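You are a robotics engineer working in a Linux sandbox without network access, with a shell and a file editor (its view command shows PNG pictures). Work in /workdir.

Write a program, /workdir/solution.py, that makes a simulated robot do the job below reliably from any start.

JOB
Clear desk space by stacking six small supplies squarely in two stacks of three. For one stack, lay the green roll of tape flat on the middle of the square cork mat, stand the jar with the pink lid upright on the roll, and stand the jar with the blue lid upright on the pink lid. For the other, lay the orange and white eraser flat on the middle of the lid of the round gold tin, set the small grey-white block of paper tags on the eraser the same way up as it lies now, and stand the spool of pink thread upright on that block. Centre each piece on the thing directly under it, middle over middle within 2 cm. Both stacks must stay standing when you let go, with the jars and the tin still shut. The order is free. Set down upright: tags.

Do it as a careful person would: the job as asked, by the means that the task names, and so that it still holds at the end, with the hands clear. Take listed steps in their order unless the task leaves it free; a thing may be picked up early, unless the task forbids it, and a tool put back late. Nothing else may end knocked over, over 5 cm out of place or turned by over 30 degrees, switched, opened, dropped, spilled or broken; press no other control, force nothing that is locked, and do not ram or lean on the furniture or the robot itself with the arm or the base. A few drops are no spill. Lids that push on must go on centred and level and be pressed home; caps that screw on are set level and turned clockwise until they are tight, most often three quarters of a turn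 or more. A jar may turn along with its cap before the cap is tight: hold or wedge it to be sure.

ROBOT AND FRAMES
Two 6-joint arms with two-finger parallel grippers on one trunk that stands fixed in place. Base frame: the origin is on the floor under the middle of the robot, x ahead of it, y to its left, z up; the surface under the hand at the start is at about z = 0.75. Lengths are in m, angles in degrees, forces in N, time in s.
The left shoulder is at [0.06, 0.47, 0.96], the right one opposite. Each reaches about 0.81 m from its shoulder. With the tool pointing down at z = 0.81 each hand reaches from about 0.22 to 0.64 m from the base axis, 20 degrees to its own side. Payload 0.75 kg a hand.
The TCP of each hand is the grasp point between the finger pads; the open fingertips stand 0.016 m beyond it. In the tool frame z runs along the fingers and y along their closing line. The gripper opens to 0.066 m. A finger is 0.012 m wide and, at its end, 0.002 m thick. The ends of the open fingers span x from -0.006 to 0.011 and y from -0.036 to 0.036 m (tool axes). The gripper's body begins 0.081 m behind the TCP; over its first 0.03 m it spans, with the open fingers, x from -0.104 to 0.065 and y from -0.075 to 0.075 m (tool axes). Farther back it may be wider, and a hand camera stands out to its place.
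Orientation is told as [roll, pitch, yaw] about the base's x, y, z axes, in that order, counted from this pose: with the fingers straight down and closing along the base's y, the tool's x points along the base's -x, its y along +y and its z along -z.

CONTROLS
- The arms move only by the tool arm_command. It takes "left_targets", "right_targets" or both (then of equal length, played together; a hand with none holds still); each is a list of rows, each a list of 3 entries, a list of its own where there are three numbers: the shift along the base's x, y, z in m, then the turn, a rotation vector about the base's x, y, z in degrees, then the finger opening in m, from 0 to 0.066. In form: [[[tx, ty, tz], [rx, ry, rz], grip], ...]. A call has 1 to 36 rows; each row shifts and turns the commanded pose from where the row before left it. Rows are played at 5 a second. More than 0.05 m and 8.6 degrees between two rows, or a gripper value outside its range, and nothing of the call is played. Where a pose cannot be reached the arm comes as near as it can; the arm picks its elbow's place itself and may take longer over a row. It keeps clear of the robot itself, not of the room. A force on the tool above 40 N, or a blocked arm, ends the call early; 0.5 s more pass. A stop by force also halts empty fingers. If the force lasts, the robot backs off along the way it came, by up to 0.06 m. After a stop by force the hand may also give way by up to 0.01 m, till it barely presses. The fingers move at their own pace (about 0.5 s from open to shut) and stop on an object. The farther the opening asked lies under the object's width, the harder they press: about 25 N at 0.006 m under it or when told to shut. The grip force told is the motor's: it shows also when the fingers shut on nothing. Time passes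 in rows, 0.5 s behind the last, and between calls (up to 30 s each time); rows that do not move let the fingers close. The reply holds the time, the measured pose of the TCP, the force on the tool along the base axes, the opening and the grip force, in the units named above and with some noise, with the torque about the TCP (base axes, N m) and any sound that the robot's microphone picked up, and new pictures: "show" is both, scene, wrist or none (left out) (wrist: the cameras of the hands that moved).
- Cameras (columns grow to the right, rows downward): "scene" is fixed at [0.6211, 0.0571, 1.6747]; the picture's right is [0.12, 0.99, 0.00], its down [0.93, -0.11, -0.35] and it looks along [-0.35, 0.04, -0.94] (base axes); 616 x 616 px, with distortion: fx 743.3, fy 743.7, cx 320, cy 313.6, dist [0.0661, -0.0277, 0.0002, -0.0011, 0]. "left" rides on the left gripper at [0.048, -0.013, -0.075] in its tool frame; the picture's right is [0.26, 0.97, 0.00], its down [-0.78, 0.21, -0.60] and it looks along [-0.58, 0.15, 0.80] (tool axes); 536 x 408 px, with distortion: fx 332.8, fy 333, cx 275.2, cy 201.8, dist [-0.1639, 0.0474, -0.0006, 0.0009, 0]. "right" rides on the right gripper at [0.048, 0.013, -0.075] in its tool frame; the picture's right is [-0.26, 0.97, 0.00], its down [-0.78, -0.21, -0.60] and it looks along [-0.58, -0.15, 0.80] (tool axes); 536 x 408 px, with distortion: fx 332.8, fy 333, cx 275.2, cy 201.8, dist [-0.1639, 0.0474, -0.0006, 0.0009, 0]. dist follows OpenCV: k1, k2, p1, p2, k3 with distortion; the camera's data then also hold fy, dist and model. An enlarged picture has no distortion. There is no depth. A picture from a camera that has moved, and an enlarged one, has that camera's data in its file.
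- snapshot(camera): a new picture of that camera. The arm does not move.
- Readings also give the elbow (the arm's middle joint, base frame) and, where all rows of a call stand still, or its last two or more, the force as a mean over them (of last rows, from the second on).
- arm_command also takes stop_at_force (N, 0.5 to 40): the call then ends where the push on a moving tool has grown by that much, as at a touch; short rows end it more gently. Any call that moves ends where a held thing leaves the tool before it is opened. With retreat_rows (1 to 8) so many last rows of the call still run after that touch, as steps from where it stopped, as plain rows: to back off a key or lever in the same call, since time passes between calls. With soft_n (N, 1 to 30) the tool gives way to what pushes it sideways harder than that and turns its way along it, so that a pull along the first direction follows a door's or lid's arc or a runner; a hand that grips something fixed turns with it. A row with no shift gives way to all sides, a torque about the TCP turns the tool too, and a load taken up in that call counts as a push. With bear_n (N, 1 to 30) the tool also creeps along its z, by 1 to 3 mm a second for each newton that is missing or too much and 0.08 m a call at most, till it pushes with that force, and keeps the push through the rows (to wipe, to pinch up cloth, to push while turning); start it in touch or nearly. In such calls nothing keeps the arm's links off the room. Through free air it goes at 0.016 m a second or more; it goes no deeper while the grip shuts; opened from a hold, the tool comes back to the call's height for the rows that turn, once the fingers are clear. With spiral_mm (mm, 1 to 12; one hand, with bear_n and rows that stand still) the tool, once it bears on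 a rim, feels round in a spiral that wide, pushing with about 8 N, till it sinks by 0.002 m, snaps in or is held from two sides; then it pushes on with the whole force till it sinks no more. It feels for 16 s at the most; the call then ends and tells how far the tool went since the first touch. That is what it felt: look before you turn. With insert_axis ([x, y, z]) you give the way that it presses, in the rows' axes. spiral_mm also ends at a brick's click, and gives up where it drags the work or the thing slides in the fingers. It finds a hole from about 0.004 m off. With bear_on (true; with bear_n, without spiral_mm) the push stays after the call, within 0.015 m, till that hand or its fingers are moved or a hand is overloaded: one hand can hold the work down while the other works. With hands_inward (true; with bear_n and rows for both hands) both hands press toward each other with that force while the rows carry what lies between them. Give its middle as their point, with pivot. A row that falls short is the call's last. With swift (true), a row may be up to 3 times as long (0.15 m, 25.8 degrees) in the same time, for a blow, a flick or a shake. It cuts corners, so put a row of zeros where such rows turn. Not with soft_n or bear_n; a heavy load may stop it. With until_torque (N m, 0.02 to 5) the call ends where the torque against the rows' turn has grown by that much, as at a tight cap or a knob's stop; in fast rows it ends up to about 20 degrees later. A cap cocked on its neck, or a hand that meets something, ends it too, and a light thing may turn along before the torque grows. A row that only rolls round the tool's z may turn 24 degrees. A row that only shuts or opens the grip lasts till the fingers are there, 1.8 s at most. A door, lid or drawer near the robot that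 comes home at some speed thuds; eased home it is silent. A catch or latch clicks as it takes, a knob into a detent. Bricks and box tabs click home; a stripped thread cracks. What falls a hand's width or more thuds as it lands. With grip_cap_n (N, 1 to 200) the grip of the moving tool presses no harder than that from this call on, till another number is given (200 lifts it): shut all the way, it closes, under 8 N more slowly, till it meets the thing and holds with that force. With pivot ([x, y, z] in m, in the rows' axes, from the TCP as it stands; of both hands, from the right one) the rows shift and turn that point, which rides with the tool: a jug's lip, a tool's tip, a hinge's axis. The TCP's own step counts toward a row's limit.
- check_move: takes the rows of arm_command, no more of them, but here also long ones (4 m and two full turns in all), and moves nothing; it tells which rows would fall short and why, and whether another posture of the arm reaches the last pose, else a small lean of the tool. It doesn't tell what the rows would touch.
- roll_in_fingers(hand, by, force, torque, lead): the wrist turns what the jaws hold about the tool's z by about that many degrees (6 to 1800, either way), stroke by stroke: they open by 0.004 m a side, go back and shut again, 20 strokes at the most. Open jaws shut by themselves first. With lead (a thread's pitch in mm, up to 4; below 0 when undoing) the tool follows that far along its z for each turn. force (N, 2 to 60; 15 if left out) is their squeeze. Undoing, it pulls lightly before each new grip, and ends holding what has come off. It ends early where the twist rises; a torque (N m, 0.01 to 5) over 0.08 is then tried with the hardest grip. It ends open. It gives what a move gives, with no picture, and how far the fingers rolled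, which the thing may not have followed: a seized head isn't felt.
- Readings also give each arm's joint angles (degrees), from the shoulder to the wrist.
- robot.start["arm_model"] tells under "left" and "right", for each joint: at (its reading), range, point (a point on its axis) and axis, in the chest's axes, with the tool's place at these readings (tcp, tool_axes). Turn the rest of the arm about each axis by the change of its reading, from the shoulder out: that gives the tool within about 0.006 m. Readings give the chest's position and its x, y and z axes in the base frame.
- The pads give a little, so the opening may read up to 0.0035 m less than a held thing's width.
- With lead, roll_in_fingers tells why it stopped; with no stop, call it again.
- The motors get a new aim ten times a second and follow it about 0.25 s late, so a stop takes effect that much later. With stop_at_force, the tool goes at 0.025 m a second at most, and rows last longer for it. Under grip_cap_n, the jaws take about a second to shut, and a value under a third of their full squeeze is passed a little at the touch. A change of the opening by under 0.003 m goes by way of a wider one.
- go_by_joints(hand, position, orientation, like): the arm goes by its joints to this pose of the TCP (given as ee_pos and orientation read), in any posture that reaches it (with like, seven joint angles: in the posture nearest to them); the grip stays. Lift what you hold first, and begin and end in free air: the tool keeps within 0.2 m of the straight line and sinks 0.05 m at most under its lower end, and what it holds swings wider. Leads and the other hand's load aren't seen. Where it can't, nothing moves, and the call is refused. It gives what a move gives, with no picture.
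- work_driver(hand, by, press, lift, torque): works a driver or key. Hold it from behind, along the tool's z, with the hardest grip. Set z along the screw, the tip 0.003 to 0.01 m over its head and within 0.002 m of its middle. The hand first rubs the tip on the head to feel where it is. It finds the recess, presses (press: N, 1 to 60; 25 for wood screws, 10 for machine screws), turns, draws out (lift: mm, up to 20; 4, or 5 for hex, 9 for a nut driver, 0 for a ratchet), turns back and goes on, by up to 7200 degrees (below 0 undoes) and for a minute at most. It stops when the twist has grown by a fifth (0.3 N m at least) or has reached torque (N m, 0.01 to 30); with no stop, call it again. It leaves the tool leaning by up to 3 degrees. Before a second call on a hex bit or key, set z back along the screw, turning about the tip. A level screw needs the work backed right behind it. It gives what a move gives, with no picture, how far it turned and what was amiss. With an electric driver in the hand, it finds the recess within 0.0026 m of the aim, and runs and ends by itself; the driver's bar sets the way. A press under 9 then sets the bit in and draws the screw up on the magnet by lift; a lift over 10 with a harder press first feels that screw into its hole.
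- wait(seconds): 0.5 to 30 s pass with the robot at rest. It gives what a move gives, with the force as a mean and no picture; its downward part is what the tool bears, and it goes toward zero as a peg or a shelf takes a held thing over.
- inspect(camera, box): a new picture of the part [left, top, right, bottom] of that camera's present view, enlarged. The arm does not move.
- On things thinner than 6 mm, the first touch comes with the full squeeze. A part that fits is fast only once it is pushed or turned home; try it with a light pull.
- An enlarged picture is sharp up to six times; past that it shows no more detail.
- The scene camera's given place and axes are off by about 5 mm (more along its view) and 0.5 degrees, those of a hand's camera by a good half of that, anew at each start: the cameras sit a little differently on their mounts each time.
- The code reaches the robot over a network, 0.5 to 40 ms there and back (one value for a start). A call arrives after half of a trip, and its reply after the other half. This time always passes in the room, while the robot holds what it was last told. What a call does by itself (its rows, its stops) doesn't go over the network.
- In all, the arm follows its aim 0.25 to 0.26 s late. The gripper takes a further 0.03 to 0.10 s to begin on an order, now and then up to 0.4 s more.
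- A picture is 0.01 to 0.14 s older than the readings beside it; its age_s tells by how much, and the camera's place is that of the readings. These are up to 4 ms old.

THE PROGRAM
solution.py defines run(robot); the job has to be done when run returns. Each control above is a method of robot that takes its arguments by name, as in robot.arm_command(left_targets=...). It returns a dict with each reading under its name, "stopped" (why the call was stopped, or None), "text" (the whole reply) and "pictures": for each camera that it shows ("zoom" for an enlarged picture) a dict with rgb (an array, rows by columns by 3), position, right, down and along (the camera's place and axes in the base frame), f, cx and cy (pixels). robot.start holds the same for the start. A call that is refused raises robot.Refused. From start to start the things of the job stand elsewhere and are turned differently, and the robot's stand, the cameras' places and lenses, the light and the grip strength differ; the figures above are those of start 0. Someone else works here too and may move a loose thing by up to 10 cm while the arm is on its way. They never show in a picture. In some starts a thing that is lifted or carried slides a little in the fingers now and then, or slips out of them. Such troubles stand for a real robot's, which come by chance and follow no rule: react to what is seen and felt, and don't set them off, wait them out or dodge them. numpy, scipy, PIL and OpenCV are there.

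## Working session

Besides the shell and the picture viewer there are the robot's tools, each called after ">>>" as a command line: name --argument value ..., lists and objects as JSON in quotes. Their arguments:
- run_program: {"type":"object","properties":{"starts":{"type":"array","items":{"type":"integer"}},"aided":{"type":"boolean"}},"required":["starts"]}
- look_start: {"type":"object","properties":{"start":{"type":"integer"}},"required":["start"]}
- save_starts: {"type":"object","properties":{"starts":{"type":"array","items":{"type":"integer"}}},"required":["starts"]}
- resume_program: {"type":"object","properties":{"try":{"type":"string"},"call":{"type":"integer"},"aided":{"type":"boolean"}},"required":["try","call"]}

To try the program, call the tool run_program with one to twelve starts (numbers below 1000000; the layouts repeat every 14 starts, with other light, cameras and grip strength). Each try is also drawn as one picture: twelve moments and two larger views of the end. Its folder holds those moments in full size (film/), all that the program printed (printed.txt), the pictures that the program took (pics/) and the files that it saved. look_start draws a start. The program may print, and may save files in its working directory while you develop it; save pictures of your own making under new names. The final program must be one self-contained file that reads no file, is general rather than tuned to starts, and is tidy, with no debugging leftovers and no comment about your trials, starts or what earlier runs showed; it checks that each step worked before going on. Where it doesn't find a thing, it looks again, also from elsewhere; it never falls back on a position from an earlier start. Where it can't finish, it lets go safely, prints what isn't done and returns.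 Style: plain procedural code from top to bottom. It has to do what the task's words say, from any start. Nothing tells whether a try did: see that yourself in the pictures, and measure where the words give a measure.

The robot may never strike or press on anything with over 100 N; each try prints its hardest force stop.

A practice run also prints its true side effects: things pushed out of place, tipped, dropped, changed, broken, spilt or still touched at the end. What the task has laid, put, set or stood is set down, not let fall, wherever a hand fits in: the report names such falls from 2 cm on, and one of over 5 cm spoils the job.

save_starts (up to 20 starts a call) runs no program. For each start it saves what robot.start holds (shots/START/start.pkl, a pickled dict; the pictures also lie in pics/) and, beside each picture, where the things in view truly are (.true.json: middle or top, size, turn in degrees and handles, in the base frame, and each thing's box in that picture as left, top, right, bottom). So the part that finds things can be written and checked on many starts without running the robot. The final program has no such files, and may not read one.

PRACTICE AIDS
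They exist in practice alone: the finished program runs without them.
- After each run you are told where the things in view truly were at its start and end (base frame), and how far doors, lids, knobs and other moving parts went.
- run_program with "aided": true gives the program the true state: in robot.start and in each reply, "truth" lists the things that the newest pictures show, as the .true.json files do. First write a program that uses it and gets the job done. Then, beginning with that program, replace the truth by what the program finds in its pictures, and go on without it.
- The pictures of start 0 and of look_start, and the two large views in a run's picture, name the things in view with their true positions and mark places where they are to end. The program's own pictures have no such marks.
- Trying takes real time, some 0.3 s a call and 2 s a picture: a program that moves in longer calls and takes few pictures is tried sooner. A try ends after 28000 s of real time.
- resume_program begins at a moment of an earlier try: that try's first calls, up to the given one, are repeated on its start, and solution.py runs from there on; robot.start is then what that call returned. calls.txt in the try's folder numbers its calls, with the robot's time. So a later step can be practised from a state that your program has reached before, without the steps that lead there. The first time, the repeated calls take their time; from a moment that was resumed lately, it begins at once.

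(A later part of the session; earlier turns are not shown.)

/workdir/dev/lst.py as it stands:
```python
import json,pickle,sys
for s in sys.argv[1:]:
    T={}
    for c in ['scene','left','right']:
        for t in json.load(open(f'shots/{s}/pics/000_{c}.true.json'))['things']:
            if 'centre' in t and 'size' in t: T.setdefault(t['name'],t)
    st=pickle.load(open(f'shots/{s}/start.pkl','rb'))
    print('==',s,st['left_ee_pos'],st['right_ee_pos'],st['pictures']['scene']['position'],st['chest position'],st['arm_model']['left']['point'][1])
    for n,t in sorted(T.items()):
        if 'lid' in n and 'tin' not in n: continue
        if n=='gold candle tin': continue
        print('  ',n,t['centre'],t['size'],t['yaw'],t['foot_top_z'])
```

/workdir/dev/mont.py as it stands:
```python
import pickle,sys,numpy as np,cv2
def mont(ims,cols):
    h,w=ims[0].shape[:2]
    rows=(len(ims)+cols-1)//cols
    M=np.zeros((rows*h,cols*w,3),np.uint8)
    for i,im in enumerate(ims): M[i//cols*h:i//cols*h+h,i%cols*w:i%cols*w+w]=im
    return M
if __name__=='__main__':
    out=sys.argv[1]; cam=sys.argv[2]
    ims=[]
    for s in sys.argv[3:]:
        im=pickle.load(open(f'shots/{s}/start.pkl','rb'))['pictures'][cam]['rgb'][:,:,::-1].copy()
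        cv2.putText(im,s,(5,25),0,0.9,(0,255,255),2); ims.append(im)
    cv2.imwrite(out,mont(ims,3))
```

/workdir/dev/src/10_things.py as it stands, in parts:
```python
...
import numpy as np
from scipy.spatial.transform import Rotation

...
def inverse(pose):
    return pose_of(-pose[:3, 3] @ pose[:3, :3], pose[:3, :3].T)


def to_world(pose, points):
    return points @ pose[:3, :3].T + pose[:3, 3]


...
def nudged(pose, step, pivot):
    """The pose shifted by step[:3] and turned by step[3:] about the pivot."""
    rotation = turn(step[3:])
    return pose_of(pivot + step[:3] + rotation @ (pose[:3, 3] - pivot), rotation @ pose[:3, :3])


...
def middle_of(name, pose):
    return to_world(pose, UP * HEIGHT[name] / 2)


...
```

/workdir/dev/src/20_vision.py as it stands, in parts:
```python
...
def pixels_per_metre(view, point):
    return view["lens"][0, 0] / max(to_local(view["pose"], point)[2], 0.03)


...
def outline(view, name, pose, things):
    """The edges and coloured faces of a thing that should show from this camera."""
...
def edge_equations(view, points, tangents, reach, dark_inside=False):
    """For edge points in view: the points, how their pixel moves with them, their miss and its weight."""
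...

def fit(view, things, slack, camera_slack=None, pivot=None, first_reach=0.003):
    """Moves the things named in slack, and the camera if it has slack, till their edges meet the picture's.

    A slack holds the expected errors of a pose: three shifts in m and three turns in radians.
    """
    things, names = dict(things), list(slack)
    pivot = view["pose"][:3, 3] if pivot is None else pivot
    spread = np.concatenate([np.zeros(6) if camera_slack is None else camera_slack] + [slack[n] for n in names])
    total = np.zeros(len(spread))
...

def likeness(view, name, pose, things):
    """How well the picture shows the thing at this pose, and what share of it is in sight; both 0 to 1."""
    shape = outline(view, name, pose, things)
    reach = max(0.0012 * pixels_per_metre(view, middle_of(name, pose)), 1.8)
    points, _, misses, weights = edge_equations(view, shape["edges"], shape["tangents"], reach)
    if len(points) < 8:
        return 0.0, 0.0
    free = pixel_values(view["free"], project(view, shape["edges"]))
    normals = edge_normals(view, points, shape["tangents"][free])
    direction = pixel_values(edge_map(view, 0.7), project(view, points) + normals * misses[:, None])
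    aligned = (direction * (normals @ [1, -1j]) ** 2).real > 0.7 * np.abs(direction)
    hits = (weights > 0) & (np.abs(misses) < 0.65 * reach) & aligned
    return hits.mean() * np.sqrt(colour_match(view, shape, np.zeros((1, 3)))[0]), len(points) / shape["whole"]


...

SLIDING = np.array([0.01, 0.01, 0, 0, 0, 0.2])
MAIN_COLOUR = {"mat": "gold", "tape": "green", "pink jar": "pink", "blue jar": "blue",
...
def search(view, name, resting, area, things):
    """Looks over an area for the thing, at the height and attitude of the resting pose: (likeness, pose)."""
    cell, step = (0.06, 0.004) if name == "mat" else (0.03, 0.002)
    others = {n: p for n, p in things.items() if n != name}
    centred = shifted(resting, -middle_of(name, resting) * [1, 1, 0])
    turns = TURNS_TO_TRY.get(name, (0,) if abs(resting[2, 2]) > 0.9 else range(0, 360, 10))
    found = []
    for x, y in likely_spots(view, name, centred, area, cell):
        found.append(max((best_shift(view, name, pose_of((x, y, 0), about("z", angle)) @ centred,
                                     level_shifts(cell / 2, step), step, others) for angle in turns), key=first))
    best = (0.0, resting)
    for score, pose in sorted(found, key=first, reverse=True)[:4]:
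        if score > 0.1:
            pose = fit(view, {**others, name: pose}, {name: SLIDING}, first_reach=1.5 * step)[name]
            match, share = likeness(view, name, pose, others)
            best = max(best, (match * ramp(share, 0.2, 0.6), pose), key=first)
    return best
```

```bash
cd /workdir; cat dev/t_reg.py; echo ------; cat dev/t_joint.py; echo -----; cat dev/t_scene.py; echo ----; cat dev/t_zoom.py; cat dev/m2.py; python3 -c "
import pickle
s=pickle.load(open('shots/0/start.pkl','rb'))
print(s['arm_model'])
print(s.keys())
"; python3 dev/lst.py 0 1 2 3 4 5 6 7 8 9 10 11 12 13
```

```text
from lib import *
out=[]
for s in (0,4,6):
  L=pickle.load(open(f'../runs/003_start{s}/log.pkl','rb')); T=truth_start(s)
  for hh in ('left','right'):
    rs=[(t,r,c) for t,h,r,c in L if h==hh and hh in (r.get('pictures') or {})]
    M=camera_mount([r for t,r,c in rs[:3]],hh); print(s,hh,M[:3,3]*1000,camera_mount([L[0][2]],hh)[:3,3]*1000,camera_mount([rs[5][1]],hh)[:3,3]*1000)
    for t,r,c in rs:
        v=view_of(r['pictures'][hh]); tool=read_pose(r,hh); v['pose']=tool@M; mask_fingers(v,tool,r[hh+'_grip_width']); piv=tool[:3,3]
        best_turn(v,T,piv,8,1)
        N=[n for n in T if to_local(v['pose'],T[n][:3,3])[2]>0.05]
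        for reach in (0.008,0.003):
            fit(v,T,{n:np.array([.0004,.0004,0,0,0,.005]) for n in N},np.array([.01]*3+[.1]*3),piv,reach)
        e=step_between(tool,v['pose']@inverse(M)); Y=about('z',c[1][2])
        lk={n:likeness(v,n,T[n],T) for n in N}
        out.append((s,hh,t,r,c,M,v['pose'],lk))
        if s==int(sys.argv[1]): print('  ',t,*(c[0]*1000).round().astype(int),*c[1][1:],(e[:3]@Y*1000).round(1),np.degrees(e[3:]@Y).round(1),' '.join('%s%.1f'%(n[:3],a) for n,(a,b) in lk.items() if b>0.3))
pickle.dump(out,open('reg.pkl','wb'))
------
from lib import *
from fric import fk,jq
from scipy.optimize import least_squares
out=pickle.load(open('reg.pkl','rb'))
for s in (0,4,6):
  AM=pickle.load(open(f'../shots/{s}/start.pkl','rb'))['arm_model']
  for hh in ('left','right'):
    D=[(r,M,P,t,c) for s_,h,t,r,c,M,P,lk in out if s_==s and h==hh and sum(a>0.55 and b>0.4 for a,b in lk.values())>=2 and min(a for n,(a,b) in lk.items() if b>0.3 and n!='eraser')>0.55 and t[0] not in 'sg']
    E=np.array([step_between(read_pose(r,hh),P@inverse(M)) for r,M,P,t,c in D]); J=np.array([fk(AM[hh],jq(r,hh))[2] for r,M,P,t,c in D])
    sg=np.array([.001]*3+[.005]*3)
    def RB(r): R=read_pose(r,hh)[:3,:3]; return np.block([[R,np.zeros((3,3))],[np.zeros((3,3)),R]])
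    I=np.tile(np.eye(6),(len(D),1,1)); B=np.array([RB(d[0]) for d in D])
    for nm,A in (('const',I),('tool',B),('joint',J),('joint+sag',np.concatenate([J,J[:,:,1:3]*J[:,2:3,1:3]],2)),('joint+xyz',np.concatenate([J,I[:,:,:3]],2))):
        f=lambda x:((A@x-E)/sg).ravel()
        x=least_squares(f,np.zeros(A.shape[2]),loss='soft_l1').x; r=A@x-E
        print(s,hh,len(D),nm,np.degrees(x).round(1),'rms',(r[:,:3].std(0)*1000).round(1),np.degrees(r[:,3:].std(0)).round(2))
-----
from lib import *
for s in map(int,sys.argv[1:]):
    st=pickle.load(open(f'/workdir/shots/{s}/start.pkl','rb')); T=truth_start(s); v=view_of(st['pictures']['scene']); t0=time.time()
    R={n:search(v,n,pose_of((0,0,DESK_Z)),DESK_AREA,{}) for n in PARTS}
    E={n:(R[n][1]-T[n])[:2,3]*1000 for n in R}; m=np.median(list(E.values()),0)
    print(s,m.round(0),' | '.join('%s %.2f %.1f'%(n[:4],R[n][0],np.linalg.norm(E[n]-m)) for n in R),'%.1fs'%(time.time()-t0))
----
from lib import *
T=truth_start(9); ims=[]
for k,n in zip(range(4,11),['tape','pink jar','blue jar','eraser','tin','tags','spool']):
    if n=='tags': continue
    v=view_of(loadpic(f'../runs/002_start9/pics/{k:03d}_zoom.png'))
    sc,p=best_shift(v,n,T[n],level_shifts(0.012,0.001),0.001,{})
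    p=fit(v,{n:p},{n:SLIDING})[n]; print(n,sc,likeness(v,n,p,{}),(p-T[n])[:3,3]*1000)
    z=3.5 if n=='spool' else 1.8
    u=(project(v,middle_of(n,p))*z).astype(int); im=draw(v,{n:p},z); ims.append(im[u[1]-300:u[1]+300,u[0]-300:u[0]+300])
cv2.imwrite('a.png',mont(ims,3))
import sys,cv2,os
sys.path.insert(0,'/workdir/dev')
from mont import mont
out=sys.argv[1]; cols=int(sys.argv[2]); sc=float(sys.argv[3]); ims=[]
for f in sys.argv[4:]:
    im=cv2.imread(f)
    if ims: im=cv2.resize(im,ims[0].shape[1::-1],interpolation=cv2.INTER_AREA)
    else: im=cv2.resize(im,None,fx=sc,fy=sc,interpolation=cv2.INTER_AREA)
    cv2.putText(im,os.path.basename(f)[:-4],(5,18),0,0.55,(0,255,255),1); ims.append(im)
cv2.imwrite(out,mont(ims,cols))
{'left': {'at': [38.48, -1.22, 0.0, 85.16, 0.1, 96.69, 38.34], 'range': [[-175.0, 175.0], [-104.0, 70.0], [0.0, 0.0], [2.0, 178.0], [-175.0, 175.0], [-105.0, 126.0], [-175.0, 175.0]], 'point': [[0.06, 0.47, -0.048], [0.06, 0.47, 0.0], [0.06, 0.47, 0.0], [0.1016, 0.4369, 0.3012], [0.2573, 0.3132, 0.3223], [0.3351, 0.2513, 0.3329], [0.3341, 0.2519, 0.2281]], 'axis': [[0.0, 0.0, -1.0], [0.6223, 0.7828, 0.0], [0.0, 0.0, 0.0], [0.6223, 0.7828, 0.0], [-0.7784, 0.6188, -0.1055], [0.6224, 0.7827, -0.0017], [0.0098, -0.0055, 0.9999]], 'slides': [False, False, False, False, False, False, False], 'tcp': [0.3333, 0.2524, 0.1331], 'tool_axes': [[-1.0, 0.0018, 0.009], [0.0018, 1.0, 0.0055], [-0.009, 0.0055, -0.9999]]}, 'right': {'at': [53.33, 23.77, 0.0, 72.7, 0.01, 84.27, 53.28], 'range': [[-175.0, 175.0], [-104.0, 70.0], [0.0, 0.0], [2.0, 178.0], [-175.0, 175.0], [-105.0, 126.0], [-175.0, 175.0]], 'point': [[0.06, -0.47, -0.0481], [0.06, -0.47, 0.0], [0.06, -0.47, 0.0], [0.1648, -0.3293, 0.2505], [0.2834, -0.1699, 0.228], [0.3428, -0.0902, 0.2167], [0.3419, -0.0913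, 0.112]], 'axis': [[0.0, 0.0, 1.0], [-0.8021, 0.5971, 0.0], [0.0, 0.0, 0.0], [-0.8021, 0.5971, 0.0], [0.5933, 0.797, -0.1127], [-0.8021, 0.5972, 0.0002], [-0.0079, -0.0102, -0.9999]], 'slides': [False, False, False, False, False, False, False], 'tcp': [0.3413, -0.0922, 0.017], 'tool_axes': [[-1.0, -0.0001, 0.0071], [-0.0001, 0.9999, -0.0102], [-0.0071, -0.0102, -0.9999]]}}
dict_keys(['stopped', 'text', 'time_s', 'left_ee_pos', 'left_orientation', 'left_contact_force', 'left_ft_torque', 'left_grip_width', 'left_grip_force', 'left_joint angles', 'left_elbow', 'right_ee_pos', 'right_orientation', 'right_contact_force', 'right_ft_torque', 'right_grip_width', 'right_grip_force', 'right_joint angles', 'right_elbow', 'chest position', 'chest axes', 'pictures', 'arm_model'])
== 0 [0.3333, 0.2523, 1.093] [0.3413, -0.0925, 0.9771] [0.6211 0.0571 1.6747] [-0.0002, 0.0002, 0.9601] [0.06, 0.47, 0.0]
   bugle bead jar [0.408, 0.025, 0.783] [0.048, 0.048, 0.067] -90.0 [0.75, 0.817]
   candle tin lid [0.477, -0.125, 0.774] [0.076, 0.074, 0.02] -90.0 [0.764, 0.784]
   cork drying mat [0.47, 0.174, 0.753] [0.15, 0.15, 0.006] 3.0 [0.75, 0.756]
   eraser [0.287, -0.004, 0.756] [0.062, 0.022, 0.012] -90.0 [0.75, 0.762]
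   insulating tape [0.409, 0.301, 0.759] [0.062, 0.062, 0.019] 84.0 [0.75, 0.769]
   pearl bead jar [0.508, 0.025, 0.788] [0.056, 0.056, 0.077] -90.0 [0.75, 0.827]
   price tag pad [0.382, -0.091, 0.762] [0.05, 0.022, 0.024] -90.0 [0.75, 0.774]
   ring light [0.641, 0.164, 0.955] [0.109, 0.158, 0.411] -90.0 [0.75, 1.161]
   thread spool [0.358, 0.172, 0.771] [0.028, 0.028, 0.043] 178.0 [0.75, 0.793]
   wide glue brush [0.615, -0.018, 0.756] [0.212, 0.027, 0.012] -86.0 [0.75, 0.762]
== 1 [0.3385, 0.3143, 1.0419] [0.3453, -0.0781, 0.9997] [0.2007 0.4128 2.0662] [0.0001, -0.0001, 0.9602] [0.06, 0.47, 0.0]
   bugle bead jar [0.357, 0.075, 0.783] [0.048, 0.048, 0.067] -90.0 [0.75, 0.817]
   candle tin lid [0.428, -0.075, 0.774] [0.076, 0.074, 0.02] -90.0 [0.764, 0.784]
   cork drying mat [0.438, 0.225, 0.753] [0.15, 0.15, 0.006] -90.0 [0.75, 0.756]
   eraser [0.251, -0.08, 0.756] [0.062, 0.022, 0.012] -90.0 [0.75, 0.762]
   insulating tape [0.287, 0.394, 0.759] [0.062, 0.062, 0.019] -140.0 [0.75, 0.769]
   long dinner candle [0.576, -0.345, 0.761] [0.021, 0.021, 0.18] -180.0 [0.749, 0.772]
   pearl bead jar [0.457, 0.075, 0.788] [0.056, 0.056, 0.077] -90.0 [0.75, 0.827]
   price tag pad [0.322, -0.107, 0.762] [0.05, 0.022, 0.024] -90.0 [0.75, 0.774]
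   ring light [0.591, 0.214, 0.955] [0.109, 0.158, 0.411] -90.0 [0.75, 1.161]
   thread spool [0.29, 0.226, 0.771] [0.028, 0.028, 0.043] 124.0 [0.75, 0.793]
   wide glue brush [0.565, 0.032, 0.756] [0.212, 0.027, 0.012] -86.0 [0.75, 0.762]
== 2 [0.3695, 0.1968, 1.0406] [0.33, -0.1291, 1.0048] [ 0.2797 -0.2228  2.0444] [0.0, -0.0001, 0.96] [0.06, 0.47, 0.0]
   brush water cup [0.705, 0.162, 0.793] [0.08, 0.078, 0.085] -90.0 [0.75, 0.835]
   bugle bead jar [0.357, 0.025, 0.783] [0.048, 0.048, 0.067] -90.0 [0.75, 0.817]
   candle tin lid [0.428, -0.125, 0.774] [0.076, 0.074, 0.02] -90.0 [0.764, 0.784]
   cork drying mat [0.438, 0.175, 0.753] [0.15, 0.15, 0.006] -90.0 [0.75, 0.756]
   eraser [0.236, 0.005, 0.756] [0.062, 0.022, 0.012] -90.0 [0.75, 0.762]
   insulating tape [0.316, 0.166, 0.759] [0.062, 0.062, 0.019] 178.0 [0.75, 0.769]
   pearl bead jar [0.457, 0.025, 0.788] [0.056, 0.056, 0.077] -90.0 [0.75, 0.827]
   price tag pad [0.306, -0.238, 0.762] [0.05, 0.022, 0.024] -90.0 [0.75, 0.774]
   ring light [0.591, 0.164, 0.955] [0.109, 0.158, 0.411] -90.0 [0.75, 1.161]
   thread spool [0.301, 0.018, 0.771] [0.028, 0.028, 0.043] -35.0 [0.75, 0.793]
   wide glue brush [0.565, -0.018, 0.756] [0.212, 0.027, 0.012] -86.0 [0.75, 0.762]
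== 3 [0.4336, 0.3339, 0.9993] [0.3526, -0.029, 0.976] [0.1363 0.291  1.7184] [-0.0001, -0.0002, 0.96] [0.06, 0.47, 0.0]
   brush water cup [0.705, 0.212, 0.793] [0.08, 0.078, 0.085] -90.0 [0.75, 0.835]
   bugle bead jar [0.358, 0.075, 0.783] [0.048, 0.048, 0.067] -90.0 [0.75, 0.817]
   candle tin lid [0.427, -0.075, 0.774] [0.076, 0.074, 0.02] -90.0 [0.764, 0.784]
   cork drying mat [0.438, 0.225, 0.753] [0.15, 0.15, 0.006] -90.0 [0.75, 0.756]
   eraser [0.362, -0.073, 0.756] [0.062, 0.022, 0.012] -90.0 [0.75, 0.762]
   insulating tape [0.346, 0.395, 0.759] [0.062, 0.062, 0.019] -50.0 [0.75, 0.769]
   pearl bead jar [0.458, 0.075, 0.788] [0.056, 0.056, 0.077] -90.0 [0.75, 0.827]
   price tag pad [0.287, 0.019, 0.762] [0.05, 0.022, 0.024] -90.0 [0.75, 0.774]
   ring light [0.591, 0.214, 0.955] [0.109, 0.158, 0.411] -90.0 [0.75, 1.161]
   thread spool [0.27, 0.08, 0.771] [0.028, 0.028, 0.043] 81.0 [0.75, 0.793]
   wide glue brush [0.565, 0.032, 0.756] [0.212, 0.027, 0.012] -86.0 [0.75, 0.762]
== 4 [0.3414, 0.0928, 1.0009] [0.3616, -0.2105, 1.0576] [ 0.6089 -0.0977  1.6839] [-0.0, 0.0001, 0.9599] [0.06, 0.47, 0.0]
   bugle bead jar [0.407, -0.025, 0.783] [0.048, 0.048, 0.067] -90.0 [0.75, 0.817]
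   candle tin lid [0.477, -0.175, 0.774] [0.076, 0.074, 0.02] -90.0 [0.764, 0.784]
   cork drying mat [0.488, 0.125, 0.753] [0.15, 0.15, 0.006] -90.0 [0.75, 0.756]
   eraser [0.397, -0.14, 0.756] [0.062, 0.022, 0.012] -90.0 [0.75, 0.762]
   insulating tape [0.401, 0.268, 0.759] [0.062, 0.062, 0.019] 149.0 [0.75, 0.769]
   pearl bead jar [0.507, -0.025, 0.788] [0.056, 0.056, 0.077] -90.0 [0.75, 0.827]
   price tag pad [0.405, -0.259, 0.762] [0.05, 0.022, 0.024] -90.0 [0.75, 0.774]
   ring light [0.641, 0.114, 0.955] [0.109, 0.158, 0.411] -90.0 [0.75, 1.161]
   thread spool [0.321, -0.059, 0.771] [0.028, 0.028, 0.043] -70.0 [0.75, 0.793]
   wide glue brush [0.615, -0.068, 0.756] [0.212, 0.027, 0.012] -86.0 [0.75, 0.762]
== 5 [0.2794, 0.0788, 1.0598] [0.2997, -0.1892, 1.0876] [ 0.6709 -0.0786  2.0558] [-0.0001, -0.0001, 0.96] [0.06, 0.47, 0.0]
   bugle bead jar [0.407, -0.025, 0.783] [0.048, 0.048, 0.067] -90.0 [0.75, 0.817]
   candle tin lid [0.477, -0.175, 0.774] [0.076, 0.074, 0.02] -90.0 [0.764, 0.784]
   cork drying mat [0.488, 0.125, 0.753] [0.15, 0.15, 0.006] -90.0 [0.75, 0.756]
   eraser [0.301, -0.188, 0.756] [0.062, 0.022, 0.012] -90.0 [0.75, 0.762]
   insulating tape [0.322, 0.262, 0.759] [0.062, 0.062, 0.019] 167.0 [0.75, 0.769]
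   pearl bead jar [0.507, -0.025, 0.788] [0.056, 0.056, 0.077] -90.0 [0.75, 0.827]
   price tag pad [0.4, -0.269, 0.762] [0.05, 0.022, 0.024] -90.0 [0.75, 0.774]
   ring light [0.641, 0.114, 0.955] [0.109, 0.158, 0.411] -90.0 [0.75, 1.161]
   thread spool [0.291, -0.016, 0.771] [0.028, 0.028, 0.043] -57.0 [0.75, 0.793]
== 6 [0.4535, 0.2772, 0.998] [0.338, -0.106, 1.021] [0.2037 0.2048 1.7078] [0.0001, 0.0001, 0.9599] [0.06, 0.47, 0.0]
   brush water cup [0.755, 0.162, 0.793] [0.08, 0.078, 0.085] -90.0 [0.75, 0.835]
   bugle bead jar [0.407, 0.025, 0.783] [0.048, 0.048, 0.067] -90.0 [0.75, 0.817]
   candle tin lid [0.478, -0.125, 0.774] [0.076, 0.074, 0.02] -90.0 [0.764, 0.784]
   cork drying mat [0.488, 0.175, 0.753] [0.15, 0.15, 0.006] -90.0 [0.75, 0.756]
   eraser [0.291, -0.01, 0.756] [0.062, 0.022, 0.012] -90.0 [0.75, 0.762]
   insulating tape [0.313, 0.248, 0.759] [0.062, 0.062, 0.019] -51.0 [0.75, 0.769]
   pearl bead jar [0.507, 0.025, 0.788] [0.056, 0.056, 0.077] -90.0 [0.75, 0.827]
   price tag pad [0.409, -0.111, 0.762] [0.05, 0.022, 0.024] -90.0 [0.75, 0.774]
   ring light [0.641, 0.164, 0.955] [0.109, 0.158, 0.411] -90.0 [0.75, 1.161]
   thread spool [0.318, 0.092, 0.771] [0.028, 0.028, 0.043] 4.0 [0.75, 0.793]
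   wide glue brush [0.615, -0.018, 0.756] [0.212, 0.027, 0.012] -86.0 [0.75, 0.762]
== 7 [0.3542, 0.2674, 1.0401] [0.2841, -0.0584, 1.0597] [ 0.2828 -0.0936  2.0891] [-0.0002, 0.0001, 0.9601] [0.06, 0.47, 0.0]
   brush water cup [0.705, 0.212, 0.793] [0.08, 0.078, 0.085] -90.0 [0.75, 0.835]
   bugle bead jar [0.358, 0.075, 0.783] [0.048, 0.048, 0.067] -90.0 [0.75, 0.817]
   candle tin lid [0.427, -0.075, 0.774] [0.076, 0.074, 0.02] -90.0 [0.764, 0.784]
   cork drying mat [0.408, 0.246, 0.753] [0.15, 0.15, 0.006] 90.0 [0.75, 0.756]
   eraser [0.237, 0.093, 0.756] [0.062, 0.022, 0.012] -90.0 [0.75, 0.762]
   insulating tape [0.266, 0.306, 0.759] [0.062, 0.062, 0.019] 124.0 [0.75, 0.769]
   pearl bead jar [0.458, 0.075, 0.788] [0.056, 0.056, 0.077] -90.0 [0.75, 0.827]
   price tag pad [0.342, -0.228, 0.762] [0.05, 0.022, 0.024] -90.0 [0.75, 0.774]
   ring light [0.591, 0.214, 0.955] [0.109, 0.158, 0.411] -90.0 [0.75, 1.161]
   thread spool [0.281, 0.207, 0.771] [0.028, 0.028, 0.043] 71.0 [0.75, 0.793]
   wide glue brush [0.565, 0.032, 0.756] [0.212, 0.027, 0.012] -86.0 [0.75, 0.762]
== 8 [0.3585, 0.2164, 1.039] [0.3407, -0.0957, 1.0018] [0.1473 0.3247 2.0473] [-0.0001, -0.0, 0.96] [0.06, 0.47, 0.0]
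   bugle bead jar [0.408, 0.025, 0.783] [0.048, 0.048, 0.067] -90.0 [0.75, 0.817]
   candle tin lid [0.477, -0.125, 0.774] [0.076, 0.074, 0.02] -90.0 [0.764, 0.784]
   cork drying mat [0.47, 0.168, 0.753] [0.15, 0.15, 0.006] 1.0 [0.75, 0.756]
   eraser [0.357, -0.199, 0.756] [0.062, 0.022, 0.012] -90.0 [0.75, 0.762]
   insulating tape [0.342, 0.334, 0.759] [0.062, 0.062, 0.019] 104.0 [0.75, 0.769]
   pearl bead jar [0.508, 0.025, 0.788] [0.056, 0.056, 0.077] -90.0 [0.75, 0.827]
   price tag pad [0.388, -0.1, 0.762] [0.05, 0.022, 0.024] -90.0 [0.75, 0.774]
   ring light [0.641, 0.164, 0.955] [0.109, 0.158, 0.411] -90.0 [0.75, 1.161]
   thread spool [0.308, 0.108, 0.771] [0.028, 0.028, 0.043] -21.0 [0.75, 0.793]
   wide glue brush [0.615, -0.018, 0.756] [0.212, 0.027, 0.012] -86.0 [0.75, 0.762]
== 9 [0.3355, 0.1143, 1.0378] [0.3691, -0.1969, 1.012] [0.0452 0.1465 1.6668] [0.0, 0.0001, 0.96] [0.06, 0.47, 0.0]
   bugle bead jar [0.357, -0.025, 0.783] [0.048, 0.048, 0.067] -90.0 [0.75, 0.817]
   candle tin lid [0.427, -0.175, 0.774] [0.076, 0.074, 0.02] -90.0 [0.764, 0.784]
   cork drying mat [0.438, 0.125, 0.753] [0.15, 0.15, 0.006] -90.0 [0.75, 0.756]
   eraser [0.282, -0.149, 0.756] [0.062, 0.022, 0.012] -90.0 [0.75, 0.762]
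   insulating tape [0.306, 0.189, 0.759] [0.062, 0.062, 0.019] 17.0 [0.75, 0.769]
   long dinner candle [0.576, -0.445, 0.761] [0.021, 0.021, 0.18] 180.0 [0.749, 0.772]
   pearl bead jar [0.457, -0.025, 0.788] [0.056, 0.056, 0.077] -90.0 [0.75, 0.827]
   price tag pad [0.348, -0.263, 0.762] [0.05, 0.022, 0.024] -90.0 [0.75, 0.774]
   ring light [0.591, 0.114, 0.955] [0.109, 0.158, 0.411] -90.0 [0.75, 1.161]
   thread spool [0.26, 0.053, 0.771] [0.028, 0.028, 0.043] 19.0 [0.75, 0.793]
   wide glue brush [0.565, -0.068, 0.756] [0.212, 0.027, 0.012] -86.0 [0.75, 0.762]
== 10 [0.3548, 0.2213, 1.0416] [0.3386, -0.1022, 1.0058] [0.2552 0.1009 1.7134] [-0.0, 0.0001, 0.9598] [0.06, 0.47, 0.0]
   bugle bead jar [0.407, 0.025, 0.783] [0.048, 0.048, 0.067] -90.0 [0.75, 0.817]
   candle tin lid [0.478, -0.125, 0.774] [0.076, 0.074, 0.02] -90.0 [0.764, 0.784]
   cork drying mat [0.463, 0.155, 0.753] [0.15, 0.15, 0.006] 7.0 [0.75, 0.756]
   eraser [0.29, -0.049, 0.756] [0.062, 0.022, 0.012] -90.0 [0.75, 0.762]
   insulating tape [0.316, 0.202, 0.759] [0.062, 0.062, 0.019] -145.0 [0.75, 0.769]
   pearl bead jar [0.507, 0.025, 0.788] [0.056, 0.056, 0.077] -90.0 [0.75, 0.827]
   price tag pad [0.39, -0.076, 0.762] [0.05, 0.022, 0.024] -90.0 [0.75, 0.774]
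   ring light [0.641, 0.164, 0.955] [0.109, 0.158, 0.411] -90.0 [0.75, 1.161]
   thread spool [0.287, 0.081, 0.771] [0.028, 0.028, 0.043] -167.0 [0.75, 0.793]
   wide glue brush [0.615, -0.018, 0.756] [0.212, 0.027, 0.012] -86.0 [0.75, 0.762]
== 11 [0.3172, 0.1583, 1.0453] [0.3389, -0.1013, 0.977] [0.1884 0.2286 2.0891] [0.0, -0.0, 0.96] [0.06, 0.47, 0.0]
   bugle bead jar [0.408, 0.025, 0.783] [0.048, 0.048, 0.067] -90.0 [0.75, 0.817]
   candle tin lid [0.477, -0.125, 0.774] [0.076, 0.074, 0.02] -90.0 [0.764, 0.784]
   cork drying mat [0.46, 0.158, 0.753] [0.15, 0.15, 0.006] 95.0 [0.75, 0.756]
   eraser [0.338, -0.159, 0.756] [0.062, 0.022, 0.012] -90.0 [0.75, 0.762]
   insulating tape [0.335, 0.298, 0.759] [0.062, 0.062, 0.019] 43.0 [0.75, 0.769]
   pearl bead jar [0.508, 0.025, 0.788] [0.056, 0.056, 0.077] -90.0 [0.75, 0.827]
   price tag pad [0.29, -0.197, 0.762] [0.05, 0.022, 0.024] -90.0 [0.75, 0.774]
   ring light [0.641, 0.164, 0.955] [0.109, 0.158, 0.411] -90.0 [0.75, 1.161]
   thread spool [0.324, 0.074, 0.771] [0.028, 0.028, 0.043] -166.0 [0.75, 0.793]
   wide glue brush [0.615, -0.018, 0.756] [0.212, 0.027, 0.012] -86.0 [0.75, 0.762]
== 12 [0.3303, 0.1276, 1.014] [0.316, -0.1595, 1.1019] [-0.1501 -0.1845  1.9748] [0.0001, -0.0001, 0.9601] [0.06, 0.47, 0.0]
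   brush water cup [0.705, 0.112, 0.793] [0.08, 0.078, 0.085] -90.0 [0.75, 0.835]
   bugle bead jar [0.357, -0.025, 0.783] [0.048, 0.048, 0.067] -90.0 [0.75, 0.817]
   candle tin lid [0.427, -0.175, 0.774] [0.076, 0.074, 0.02] -90.0 [0.764, 0.784]
   cork drying mat [0.438, 0.125, 0.753] [0.15, 0.15, 0.006] -90.0 [0.75, 0.756]
   eraser [0.346, -0.106, 0.756] [0.062, 0.022, 0.012] -90.0 [0.75, 0.762]
   insulating tape [0.245, 0.146, 0.759] [0.062, 0.062, 0.019] -90.0 [0.75, 0.769]
   pearl bead jar [0.457, -0.025, 0.788] [0.056, 0.056, 0.077] -90.0 [0.75, 0.827]
   price tag pad [0.299, -0.209, 0.762] [0.05, 0.022, 0.024] -90.0 [0.75, 0.774]
   ring light [0.591, 0.114, 0.955] [0.109, 0.158, 0.411] -90.0 [0.75, 1.161]
   thread spool [0.263, 0.007, 0.771] [0.028, 0.028, 0.043] -102.0 [0.75, 0.793]
   wide glue brush [0.565, -0.068, 0.756] [0.212, 0.027, 0.012] -86.0 [0.75, 0.762]
== 13 [0.3837, 0.2563, 1.0736] [0.3344, -0.1164, 0.9984] [0.6268 0.0075 1.7045] [0.0001, 0.0001, 0.9601] [0.06, 0.47, 0.0]
   bugle bead jar [0.457, 0.025, 0.783] [0.048, 0.048, 0.067] -90.0 [0.75, 0.817]
   candle tin lid [0.528, -0.125, 0.774] [0.076, 0.074, 0.02] -90.0 [0.764, 0.784]
   cork drying mat [0.538, 0.175, 0.753] [0.15, 0.15, 0.006] -90.0 [0.75, 0.756]
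   eraser [0.338, -0.139, 0.756] [0.062, 0.022, 0.012] -90.0 [0.75, 0.762]
   insulating tape [0.404, 0.348, 0.759] [0.062, 0.062, 0.019] 127.0 [0.75, 0.769]
   pearl bead jar [0.557, 0.025, 0.788] [0.056, 0.056, 0.077] -90.0 [0.75, 0.827]
   price tag pad [0.415, -0.123, 0.762] [0.05, 0.022, 0.024] -90.0 [0.75, 0.774]
   ring light [0.691, 0.164, 0.955] [0.109, 0.158, 0.411] -90.0 [0.75, 1.161]
   thread spool [0.428, 0.163, 0.771] [0.028, 0.028, 0.043] -3.0 [0.75, 0.793]
   wide glue brush [0.665, -0.018, 0.756] [0.212, 0.027, 0.012] -86.0 [0.75, 0.762]
```

View /workdir/start0/pics/000_scene.png

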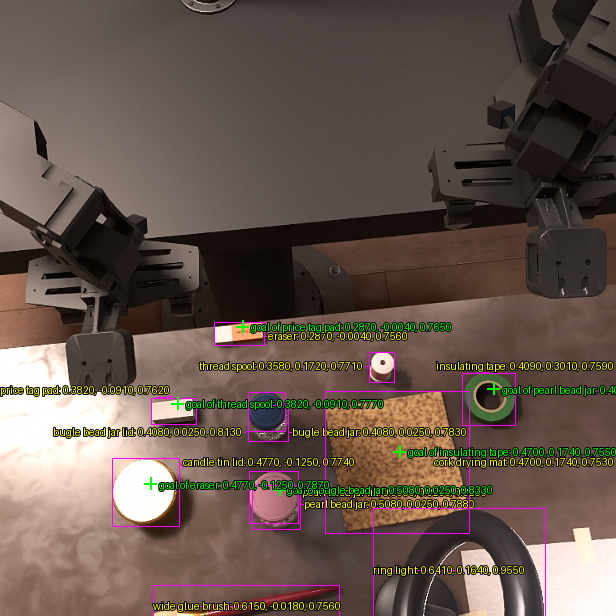

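```bash
cd /workdir; python3 dev/fric.py runs/003_start4 right | head -75
```

```text
 280 -500 1050 0 0 | -1.6 -0.7 -1.0 | 0.42 -0.63 0.66 -0.73 -0.54 0.42 | 4.1
joints 300 -450 1000 0 0 | 0.6 0.9 -1.8 | 0.37 0.21 0.18 -0.2 -0.38 0.41 | 5.8
hi 360 -250 970 0 0 | 3.1 3.5 4.9 | 0.21 0.13 -1.15 -0.11 0.36 0.45 | -2.3
lo 360 -250 900 0 0 | 0.1 0.6 1.6 | 0.16 -0.22 -0.04 -0.2 0.02 0.46 | 6.1
up 360 -250 970 0 0 | 2.3 2.2 18.2 | 0.12 -2.15 -0.89 -0.1 0.52 0.28 | -9.3
hi 360 -200 970 0 45 | 2.5 0.6 5.7 | 0.09 -0.21 -0.84 0.03 0.45 -0.32 | -3.8
lo 360 -200 900 0 45 | -0.1 -0.1 0.8 | -0.02 -0.25 0.21 0.02 -0.26 -0.22 | 6.4
wait 360 -200 900 0 45 | 0.3 -0.1 1.5 | -0.03 -0.31 0.15 0.02 -0.24 -0.24 | 6.2
s0 363 -197 900 0 45 | 3.5 0.1 4.6 | 0.02 -0.22 -0.66 0.04 0.18 -0.2 | 0.4
s0 366 -194 900 0 45 | 2.9 0.1 4.8 | 0.03 -0.22 -0.7 0.03 0.42 -0.18 | -0.5
s0 368 -192 900 0 45 | 3.4 0.2 5.3 | 0.04 -0.16 -0.88 0.03 0.55 -0.17 | 0.2
s0 371 -189 900 0 45 | 4.3 0.4 4.1 | 0.08 0.02 -0.91 0.03 0.29 -0.14 | -1.0
s0 374 -186 900 0 45 | 4.4 0.3 4.5 | 0.06 0.08 -1.09 0.03 0.51 -0.15 | -1.9
s0 371 -189 900 0 45 | 1.2 0.5 5.1 | 0.06 -0.63 -0.1 0.04 0.04 -0.15 | 2.6
s0 368 -192 900 0 45 | 3.0 0.1 9.8 | -0.01 -1.34 -0.05 0.08 -0.31 -0.24 | 0.2
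s0 366 -194 900 0 45 | 2.2 -0.1 13.2 | -0.0 -2.02 0.27 -0.01 -0.35 -0.2 | -0.2
s0 363 -197 900 0 45 | 4.0 -0.4 16.4 | -0.04 -2.28 -0.08 0.02 -0.14 -0.15 | -2.2
s0 360 -200 900 0 45 | 4.0 -0.6 16.4 | -0.06 -2.24 -0.17 0.01 0.01 -0.17 | -1.5
s0 357 -203 900 0 45 | 4.0 -0.6 15.9 | -0.07 -2.2 -0.16 0.01 -0.04 -0.18 | -2.7
s0 354 -206 900 0 45 | 3.2 -0.9 15.4 | -0.12 -2.28 0.05 0.01 -0.17 -0.22 | -2.2
s0 352 -208 900 0 45 | 2.6 -0.5 15.7 | -0.06 -2.43 0.18 0.02 -0.15 -0.17 | -2.7
s0 354 -206 900 0 45 | 6.5 -0.5 15.4 | -0.03 -1.77 -0.76 0.02 0.13 -0.14 | -5.6
s0 357 -203 900 0 45 | 3.9 -0.0 10.4 | -0.01 -1.1 -0.61 0.08 0.32 -0.14 | -4.0
s0 360 -200 900 0 45 | 3.4 -0.1 6.1 | -0.01 -0.43 -0.67 0.04 0.3 -0.14 | -1.4
s1 357 -197 900 0 45 | 3.3 0.7 5.8 | 0.11 -0.44 -0.6 0.04 0.23 0.09 | 0.3
s1 354 -194 900 0 45 | 2.8 1.1 5.8 | 0.15 -0.45 -0.58 0.03 0.33 0.14 | -0.2
s1 352 -192 900 0 45 | 2.7 0.4 5.6 | 0.06 -0.45 -0.53 0.02 0.28 -0.05 | -0.1
s1 349 -189 900 0 45 | 2.5 0.9 5.5 | 0.13 -0.48 -0.47 0.01 0.25 0.13 | -0.4
s1 346 -186 900 0 45 | 2.3 1.3 5.7 | 0.13 -0.52 -0.45 0.12 0.27 0.07 | 0.6
s1 349 -189 900 0 45 | 2.3 -1.5 5.6 | -0.27 -0.57 -0.34 0.12 0.12 -0.32 | -2.1
s1 352 -192 900 0 45 | 2.1 -1.4 5.3 | -0.25 -0.51 -0.38 0.12 0.19 -0.41 | 0.6
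s1 354 -194 900 0 45 | 1.9 -1.8 5.4 | -0.26 -0.55 -0.34 0.02 0.18 -0.37 | 0.0
s1 357 -197 900 0 45 | 2.3 -1.2 5.3 | -0.18 -0.48 -0.42 0.03 0.2 -0.19 | 0.9
s1 360 -200 900 0 45 | 2.1 -1.2 5.5 | -0.17 -0.54 -0.38 0.03 0.22 -0.29 | -0.8
s1 363 -203 900 0 45 | 2.3 -1.9 5.3 | -0.27 -0.47 -0.43 0.04 0.2 -0.38 | 0.3
s1 366 -206 900 0 45 | 2.5 -1.7 5.5 | -0.24 -0.45 -0.5 0.05 0.26 -0.26 | 0.6
s1 368 -208 900 0 45 | 2.7 -1.8 5.3 | -0.25 -0.4 -0.54 0.06 0.24 -0.28 | 0.4
s1 366 -206 900 0 45 | 2.6 1.0 5.5 | 0.14 -0.46 -0.49 0.06 0.25 0.11 | 0.6
s1 363 -203 900 0 45 | 2.2 1.3 5.3 | 0.18 -0.52 -0.36 0.05 0.18 0.16 | 1.5
s1 360 -200 900 0 45 | 2.2 1.1 5.4 | 0.15 -0.52 -0.38 0.04 0.2 0.03 | 0.4
s2 360 -200 904 0 45 | 3.4 0.8 9.3 | 0.12 -0.89 -0.66 0.07 0.46 -0.01 | -3.2
s2 360 -200 908 0 45 | 4.9 0.7 13.1 | 0.1 -1.25 -0.95 0.09 0.6 -0.05 | -5.0
s2 360 -200 912 0 45 | 4.9 0.6 14.7 | 0.08 -1.57 -0.83 0.11 0.49 -0.07 | -6.9
s2 360 -200 916 0 45 | 5.1 0.6 16.5 | 0.06 -1.85 -0.79 0.13 0.44 -0.09 | -7.4
s2 360 -200 920 0 45 | 4.9 0.5 17.6 | 0.04 -2.12 -0.62 0.14 0.24 -0.12 | -7.5
s2 360 -200 916 0 45 | 4.1 0.3 13.7 | 0.01 -1.81 -0.25 0.12 -0.24 -0.14 | -1.7
s2 360 -200 912 0 45 | 1.9 0.1 9.7 | -0.02 -1.42 0.06 0.09 -0.23 -0.15 | 2.4
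s2 360 -200 908 0 45 | 2.0 -0.0 7.4 | -0.02 -1.11 0.08 0.08 -0.36 -0.15 | 2.1
s2 360 -200 904 0 45 | 1.4 -0.0 5.5 | -0.01 -0.75 -0.04 0.05 -0.1 -0.04 | 4.4
s2 360 -200 900 0 45 | 0.9 0.1 3.3 | -0.05 -0.42 -0.08 0.14 0.0 -0.11 | 6.5
s2 360 -200 896 0 45 | 1.5 0.1 1.4 | -0.04 -0.1 -0.14 0.14 -0.14 -0.1 | 4.9
s2 360 -200 892 0 45 | 2.2 -0.2 1.0 | -0.07 0.1 -0.38 0.13 -0.02 -0.13 | 6.2
s2 360 -200 888 0 45 | 1.6 -0.1 0.7 | -0.06 -0.02 -0.12 0.14 -0.25 -0.12 | 5.7
s2 360 -200 892 0 45 | 2.1 -0.1 4.9 | -0.07 -0.38 -0.49 0.14 0.38 -0.14 | 0.6
s2 360 -200 896 0 45 | 4.4 -0.0 8.4 | 0.0 -0.68 -0.81 0.07 0.39 -0.03 | -3.3
s2 360 -200 900 0 45 | 4.5 -0.1 10.5 | -0.01 -1.02 -0.75 0.08 0.37 -0.05 | -4.1
up 360 -200 970 0 45 | 1.5 0.8 19.4 | 0.05 -2.55 -0.31 0.15 0.16 -0.09 | -9.9
hi 360 -200 970 0 90 | 1.4 -1.1 17.2 | 0.08 -2.21 -0.34 -0.08 0.07 -0.02 | -3.1
lo 360 -200 900 0 90 | -0.4 -0.0 0.9 | 0.02 -0.37 0.37 -0.13 -0.43 -0.02 | 5.8
up 360 -200 970 0 90 | 1.1 -0.9 21.4 | 0.06 -2.81 -0.34 -0.06 0.24 -0.06 | -9.2
hi 450 -140 970 -15 40 | 4.0 -2.3 6.0 | -0.2 -0.29 -0.51 -0.18 -0.5 -0.12 | -0.5
lo 450 -140 900 -15 40 | 0.4 -1.7 3.7 | -0.12 -0.47 0.1 -0.22 -0.13 0.01 | 5.9
wait 450 -140 900 -15 40 | 0.5 -1.2 4.8 | -0.11 -0.48 -0.12 -0.09 0.2 -0.05 | 6.5
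s0 453 -137 900 -15 40 | 3.2 -1.1 7.6 | -0.09 -0.37 -0.83 -0.1 0.5 -0.02 | -1.2
s0 456 -135 900 -15 40 | 3.0 -0.9 7.3 | -0.07 -0.38 -0.75 -0.11 0.43 -0.01 | -1.3
s0 459 -132 900 -15 40 | 2.9 -0.9 6.5 | -0.06 -0.33 -0.66 -0.11 0.29 0.0 | -1.5
s0 462 -130 900 -15 40 | 2.7 -1.0 7.2 | -0.08 -0.4 -0.67 -0.1 0.37 -0.02 | -0.4
s0 465 -127 900 -15 40 | 3.2 -1.2 7.5 | -0.1 -0.33 -0.84 -0.1 0.48 -0.04 | -1.1
s0 462 -130 900 -15 40 | 1.0 -1.0 9.5 | -0.08 -1.05 0.03 -0.11 0.03 -0.02 | 3.3
s0 459 -132 900 -15 40 | 2.4 -1.1 16.7 | -0.12 -1.89 0.1 0.02 -0.11 -0.13 | 1.0
s0 456 -135 900 -15 40 | 4.0 -0.8 23.1 | -0.1 -2.59 0.05 0.0 -0.16 -0.1 | -2.4
s0 453 -137 900 -15 40 | 4.5 -0.7 24.1 | -0.08 -2.73 0.06 0.0 -0.24 -0.08 | -3.5
s0 450 -140 900 -15 40 | 3.9 -0.9 24.1 | -0.11 -2.78 0.11 0.0 -0.13 -0.11 | -3.8
s0 447 -143 900 -15 40 | 3.7 -0.9 23.3 | -0.11 -2.75 0.19 0.01 -0.24 -0.11 | -3.2
s0 444 -145 900 -15 40 | 3.5 -0.8 22.9 | -0.09 -2.77 0.27 0.01 -0.3 -0.1 | -2.3
```

```bash
cd /workdir; df -h . | tail -1; python3 - <<'E'
import re
p='dev/src/20_vision.py'; s=open(p).read()
a=s.index('def fit('); b=s.index('def likeness')
s=s[:a]+'''def fit(view, things, slacks, camera_slack=np.zeros((6, 0)), pivot=np.zeros(3), first_reach=0.003):
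    """Moves the things named in slacks, and the camera about the pivot, till their edges meet the picture's.

    A slack is a matrix whose columns are the likely errors of a pose, each a shift and a rotation vector.
    Returns the moved things, how much of each of the camera's errors was found, and that amount's covariance.
    """
    things, names, count = dict(things), list(slacks), camera_slack.shape[1]
    spread = block_diag(camera_slack, *slacks.values())
    total = np.zeros(spread.shape[1])
    for k, reach in enumerate(np.geomspace(first_reach, 0.0009, 9)):
        if k % 5 == 0:
            shapes = {n: (outline(view, n, things[n], things), inverse(things[n])) for n in names}
        matrix, vector = np.eye(len(total)), -total
        for i, name in enumerate(names):
            shape, middle = shapes[name][0], middle_of(name, things[name])
            moved = things[name] @ shapes[name][1]
            scale = pixels_per_metre(view, middle)
            points, slopes, misses, weights = edge_equations(
                view, to_world(moved, shape["edges"]), shape["tangents"] @ moved[:3, :3].T, max(reach * scale, 1.5))
            rows = np.zeros((len(points), len(spread)))
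            rows[:, :6] = -np.c_[slopes, np.cross(points - pivot, slopes)]
            rows[:, 6 * i + 6:6 * i + 12] = np.c_[slopes, np.cross(points - middle, slopes)]
            rows, weights = rows @ spread, weights / (1 + (0.0007 * scale) ** 2)
            matrix, vector = matrix + rows.T @ (rows * weights[:, None]), vector + rows.T @ (weights * misses)
        change = np.linalg.solve(matrix, vector)
        total += change
        steps = (spread @ change).reshape(-1, 6)
        view["pose"] = nudged(view["pose"], steps[0], pivot)
        for name, step in zip(names, steps[1:]):
            things[name] = nudged(things[name], step, middle_of(name, things[name]))
    return things, total[:count], np.linalg.inv(matrix)[:count, :count]


'''+s[b:]
s=s.replace('SLIDING = np.array([0.01, 0.01, 0, 0, 0, 0.2])','SLIDING = np.diag([0.01, 0.01, 0, 0, 0, 0.2])')
s=s.replace('first_reach=1.5 * step)[name]','first_reach=1.5 * step)[0][name]')
open(p,'w').write(s)
p='dev/src/10_things.py'; s=open(p).read()
s=s.replace('from scipy.spatial','from scipy.linalg import block_diag\nfrom scipy.spatial')
open(p,'w').write(s)
E
cd dev; python3 t_zoom.py; ls ../runs/002_start9/pics | head -40; grep -n "snapshot\|inspect" ../runs/002_start9/solution.py | head
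```

```text
/dev/vda        252G  1.9G   80G   3% /
000_left.json
000_left.png
000_right.json
000_right.png
000_scene.json
000_scene.png
002_scene.json
002_scene.png
003_zoom.json
003_zoom.png
004_zoom.json
004_zoom.png
005_zoom.json
005_zoom.png
006_zoom.json
006_zoom.png
007_zoom.json
007_zoom.png
008_zoom.json
008_zoom.png
009_zoom.json
009_zoom.png
010_zoom.json
010_zoom.png
011_left.json
011_left.png
012_left.json
012_left.png
014_left.json
014_left.png
016_left.json
016_left.png
018_left.json
018_left.png
019_left.json
019_left.png
021_left.json
021_left.png
023_left.json
023_left.png
25:    r=robot.inspect(camera='scene',box=[int(max(0,u-220)),int(max(0,v-220)),int(min(616,u+220)),int(min(616,v+220))]); LOG.append(('z','s',r)); print(r['text'], r['pictures']['zoom']['rgb'].shape)
28:        r=robot.inspect(camera='scene',box=[int(u-50),int(v-50),int(u+50),int(v+50)]); LOG.append(('z','s',r))
39:        r=robot.inspect(camera=h,box=[170,60,370,260]); LOG.append(('z',h,r))Traceback (most recent call last):
  File "/workdir/dev/t_zoom.py", line 7, in <module>
    p=fit(v,{n:p},{n:SLIDING})[n]; print(n,sc,likeness(v,n,p,{}),(p-T[n])[:3,3]*1000)
      ~~~~~~~~~~~~~~~~~~~~~~~~^^^
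TypeError: tuple indices must be integers or slices, not str
```

```bash
cd /workdir; python3 dev/m2.py dev/a.png 4 0.55 runs/002_start9/pics/00[3-9]_zoom.png runs/002_start9/pics/010_zoom.png
```

```text
(no output)
```

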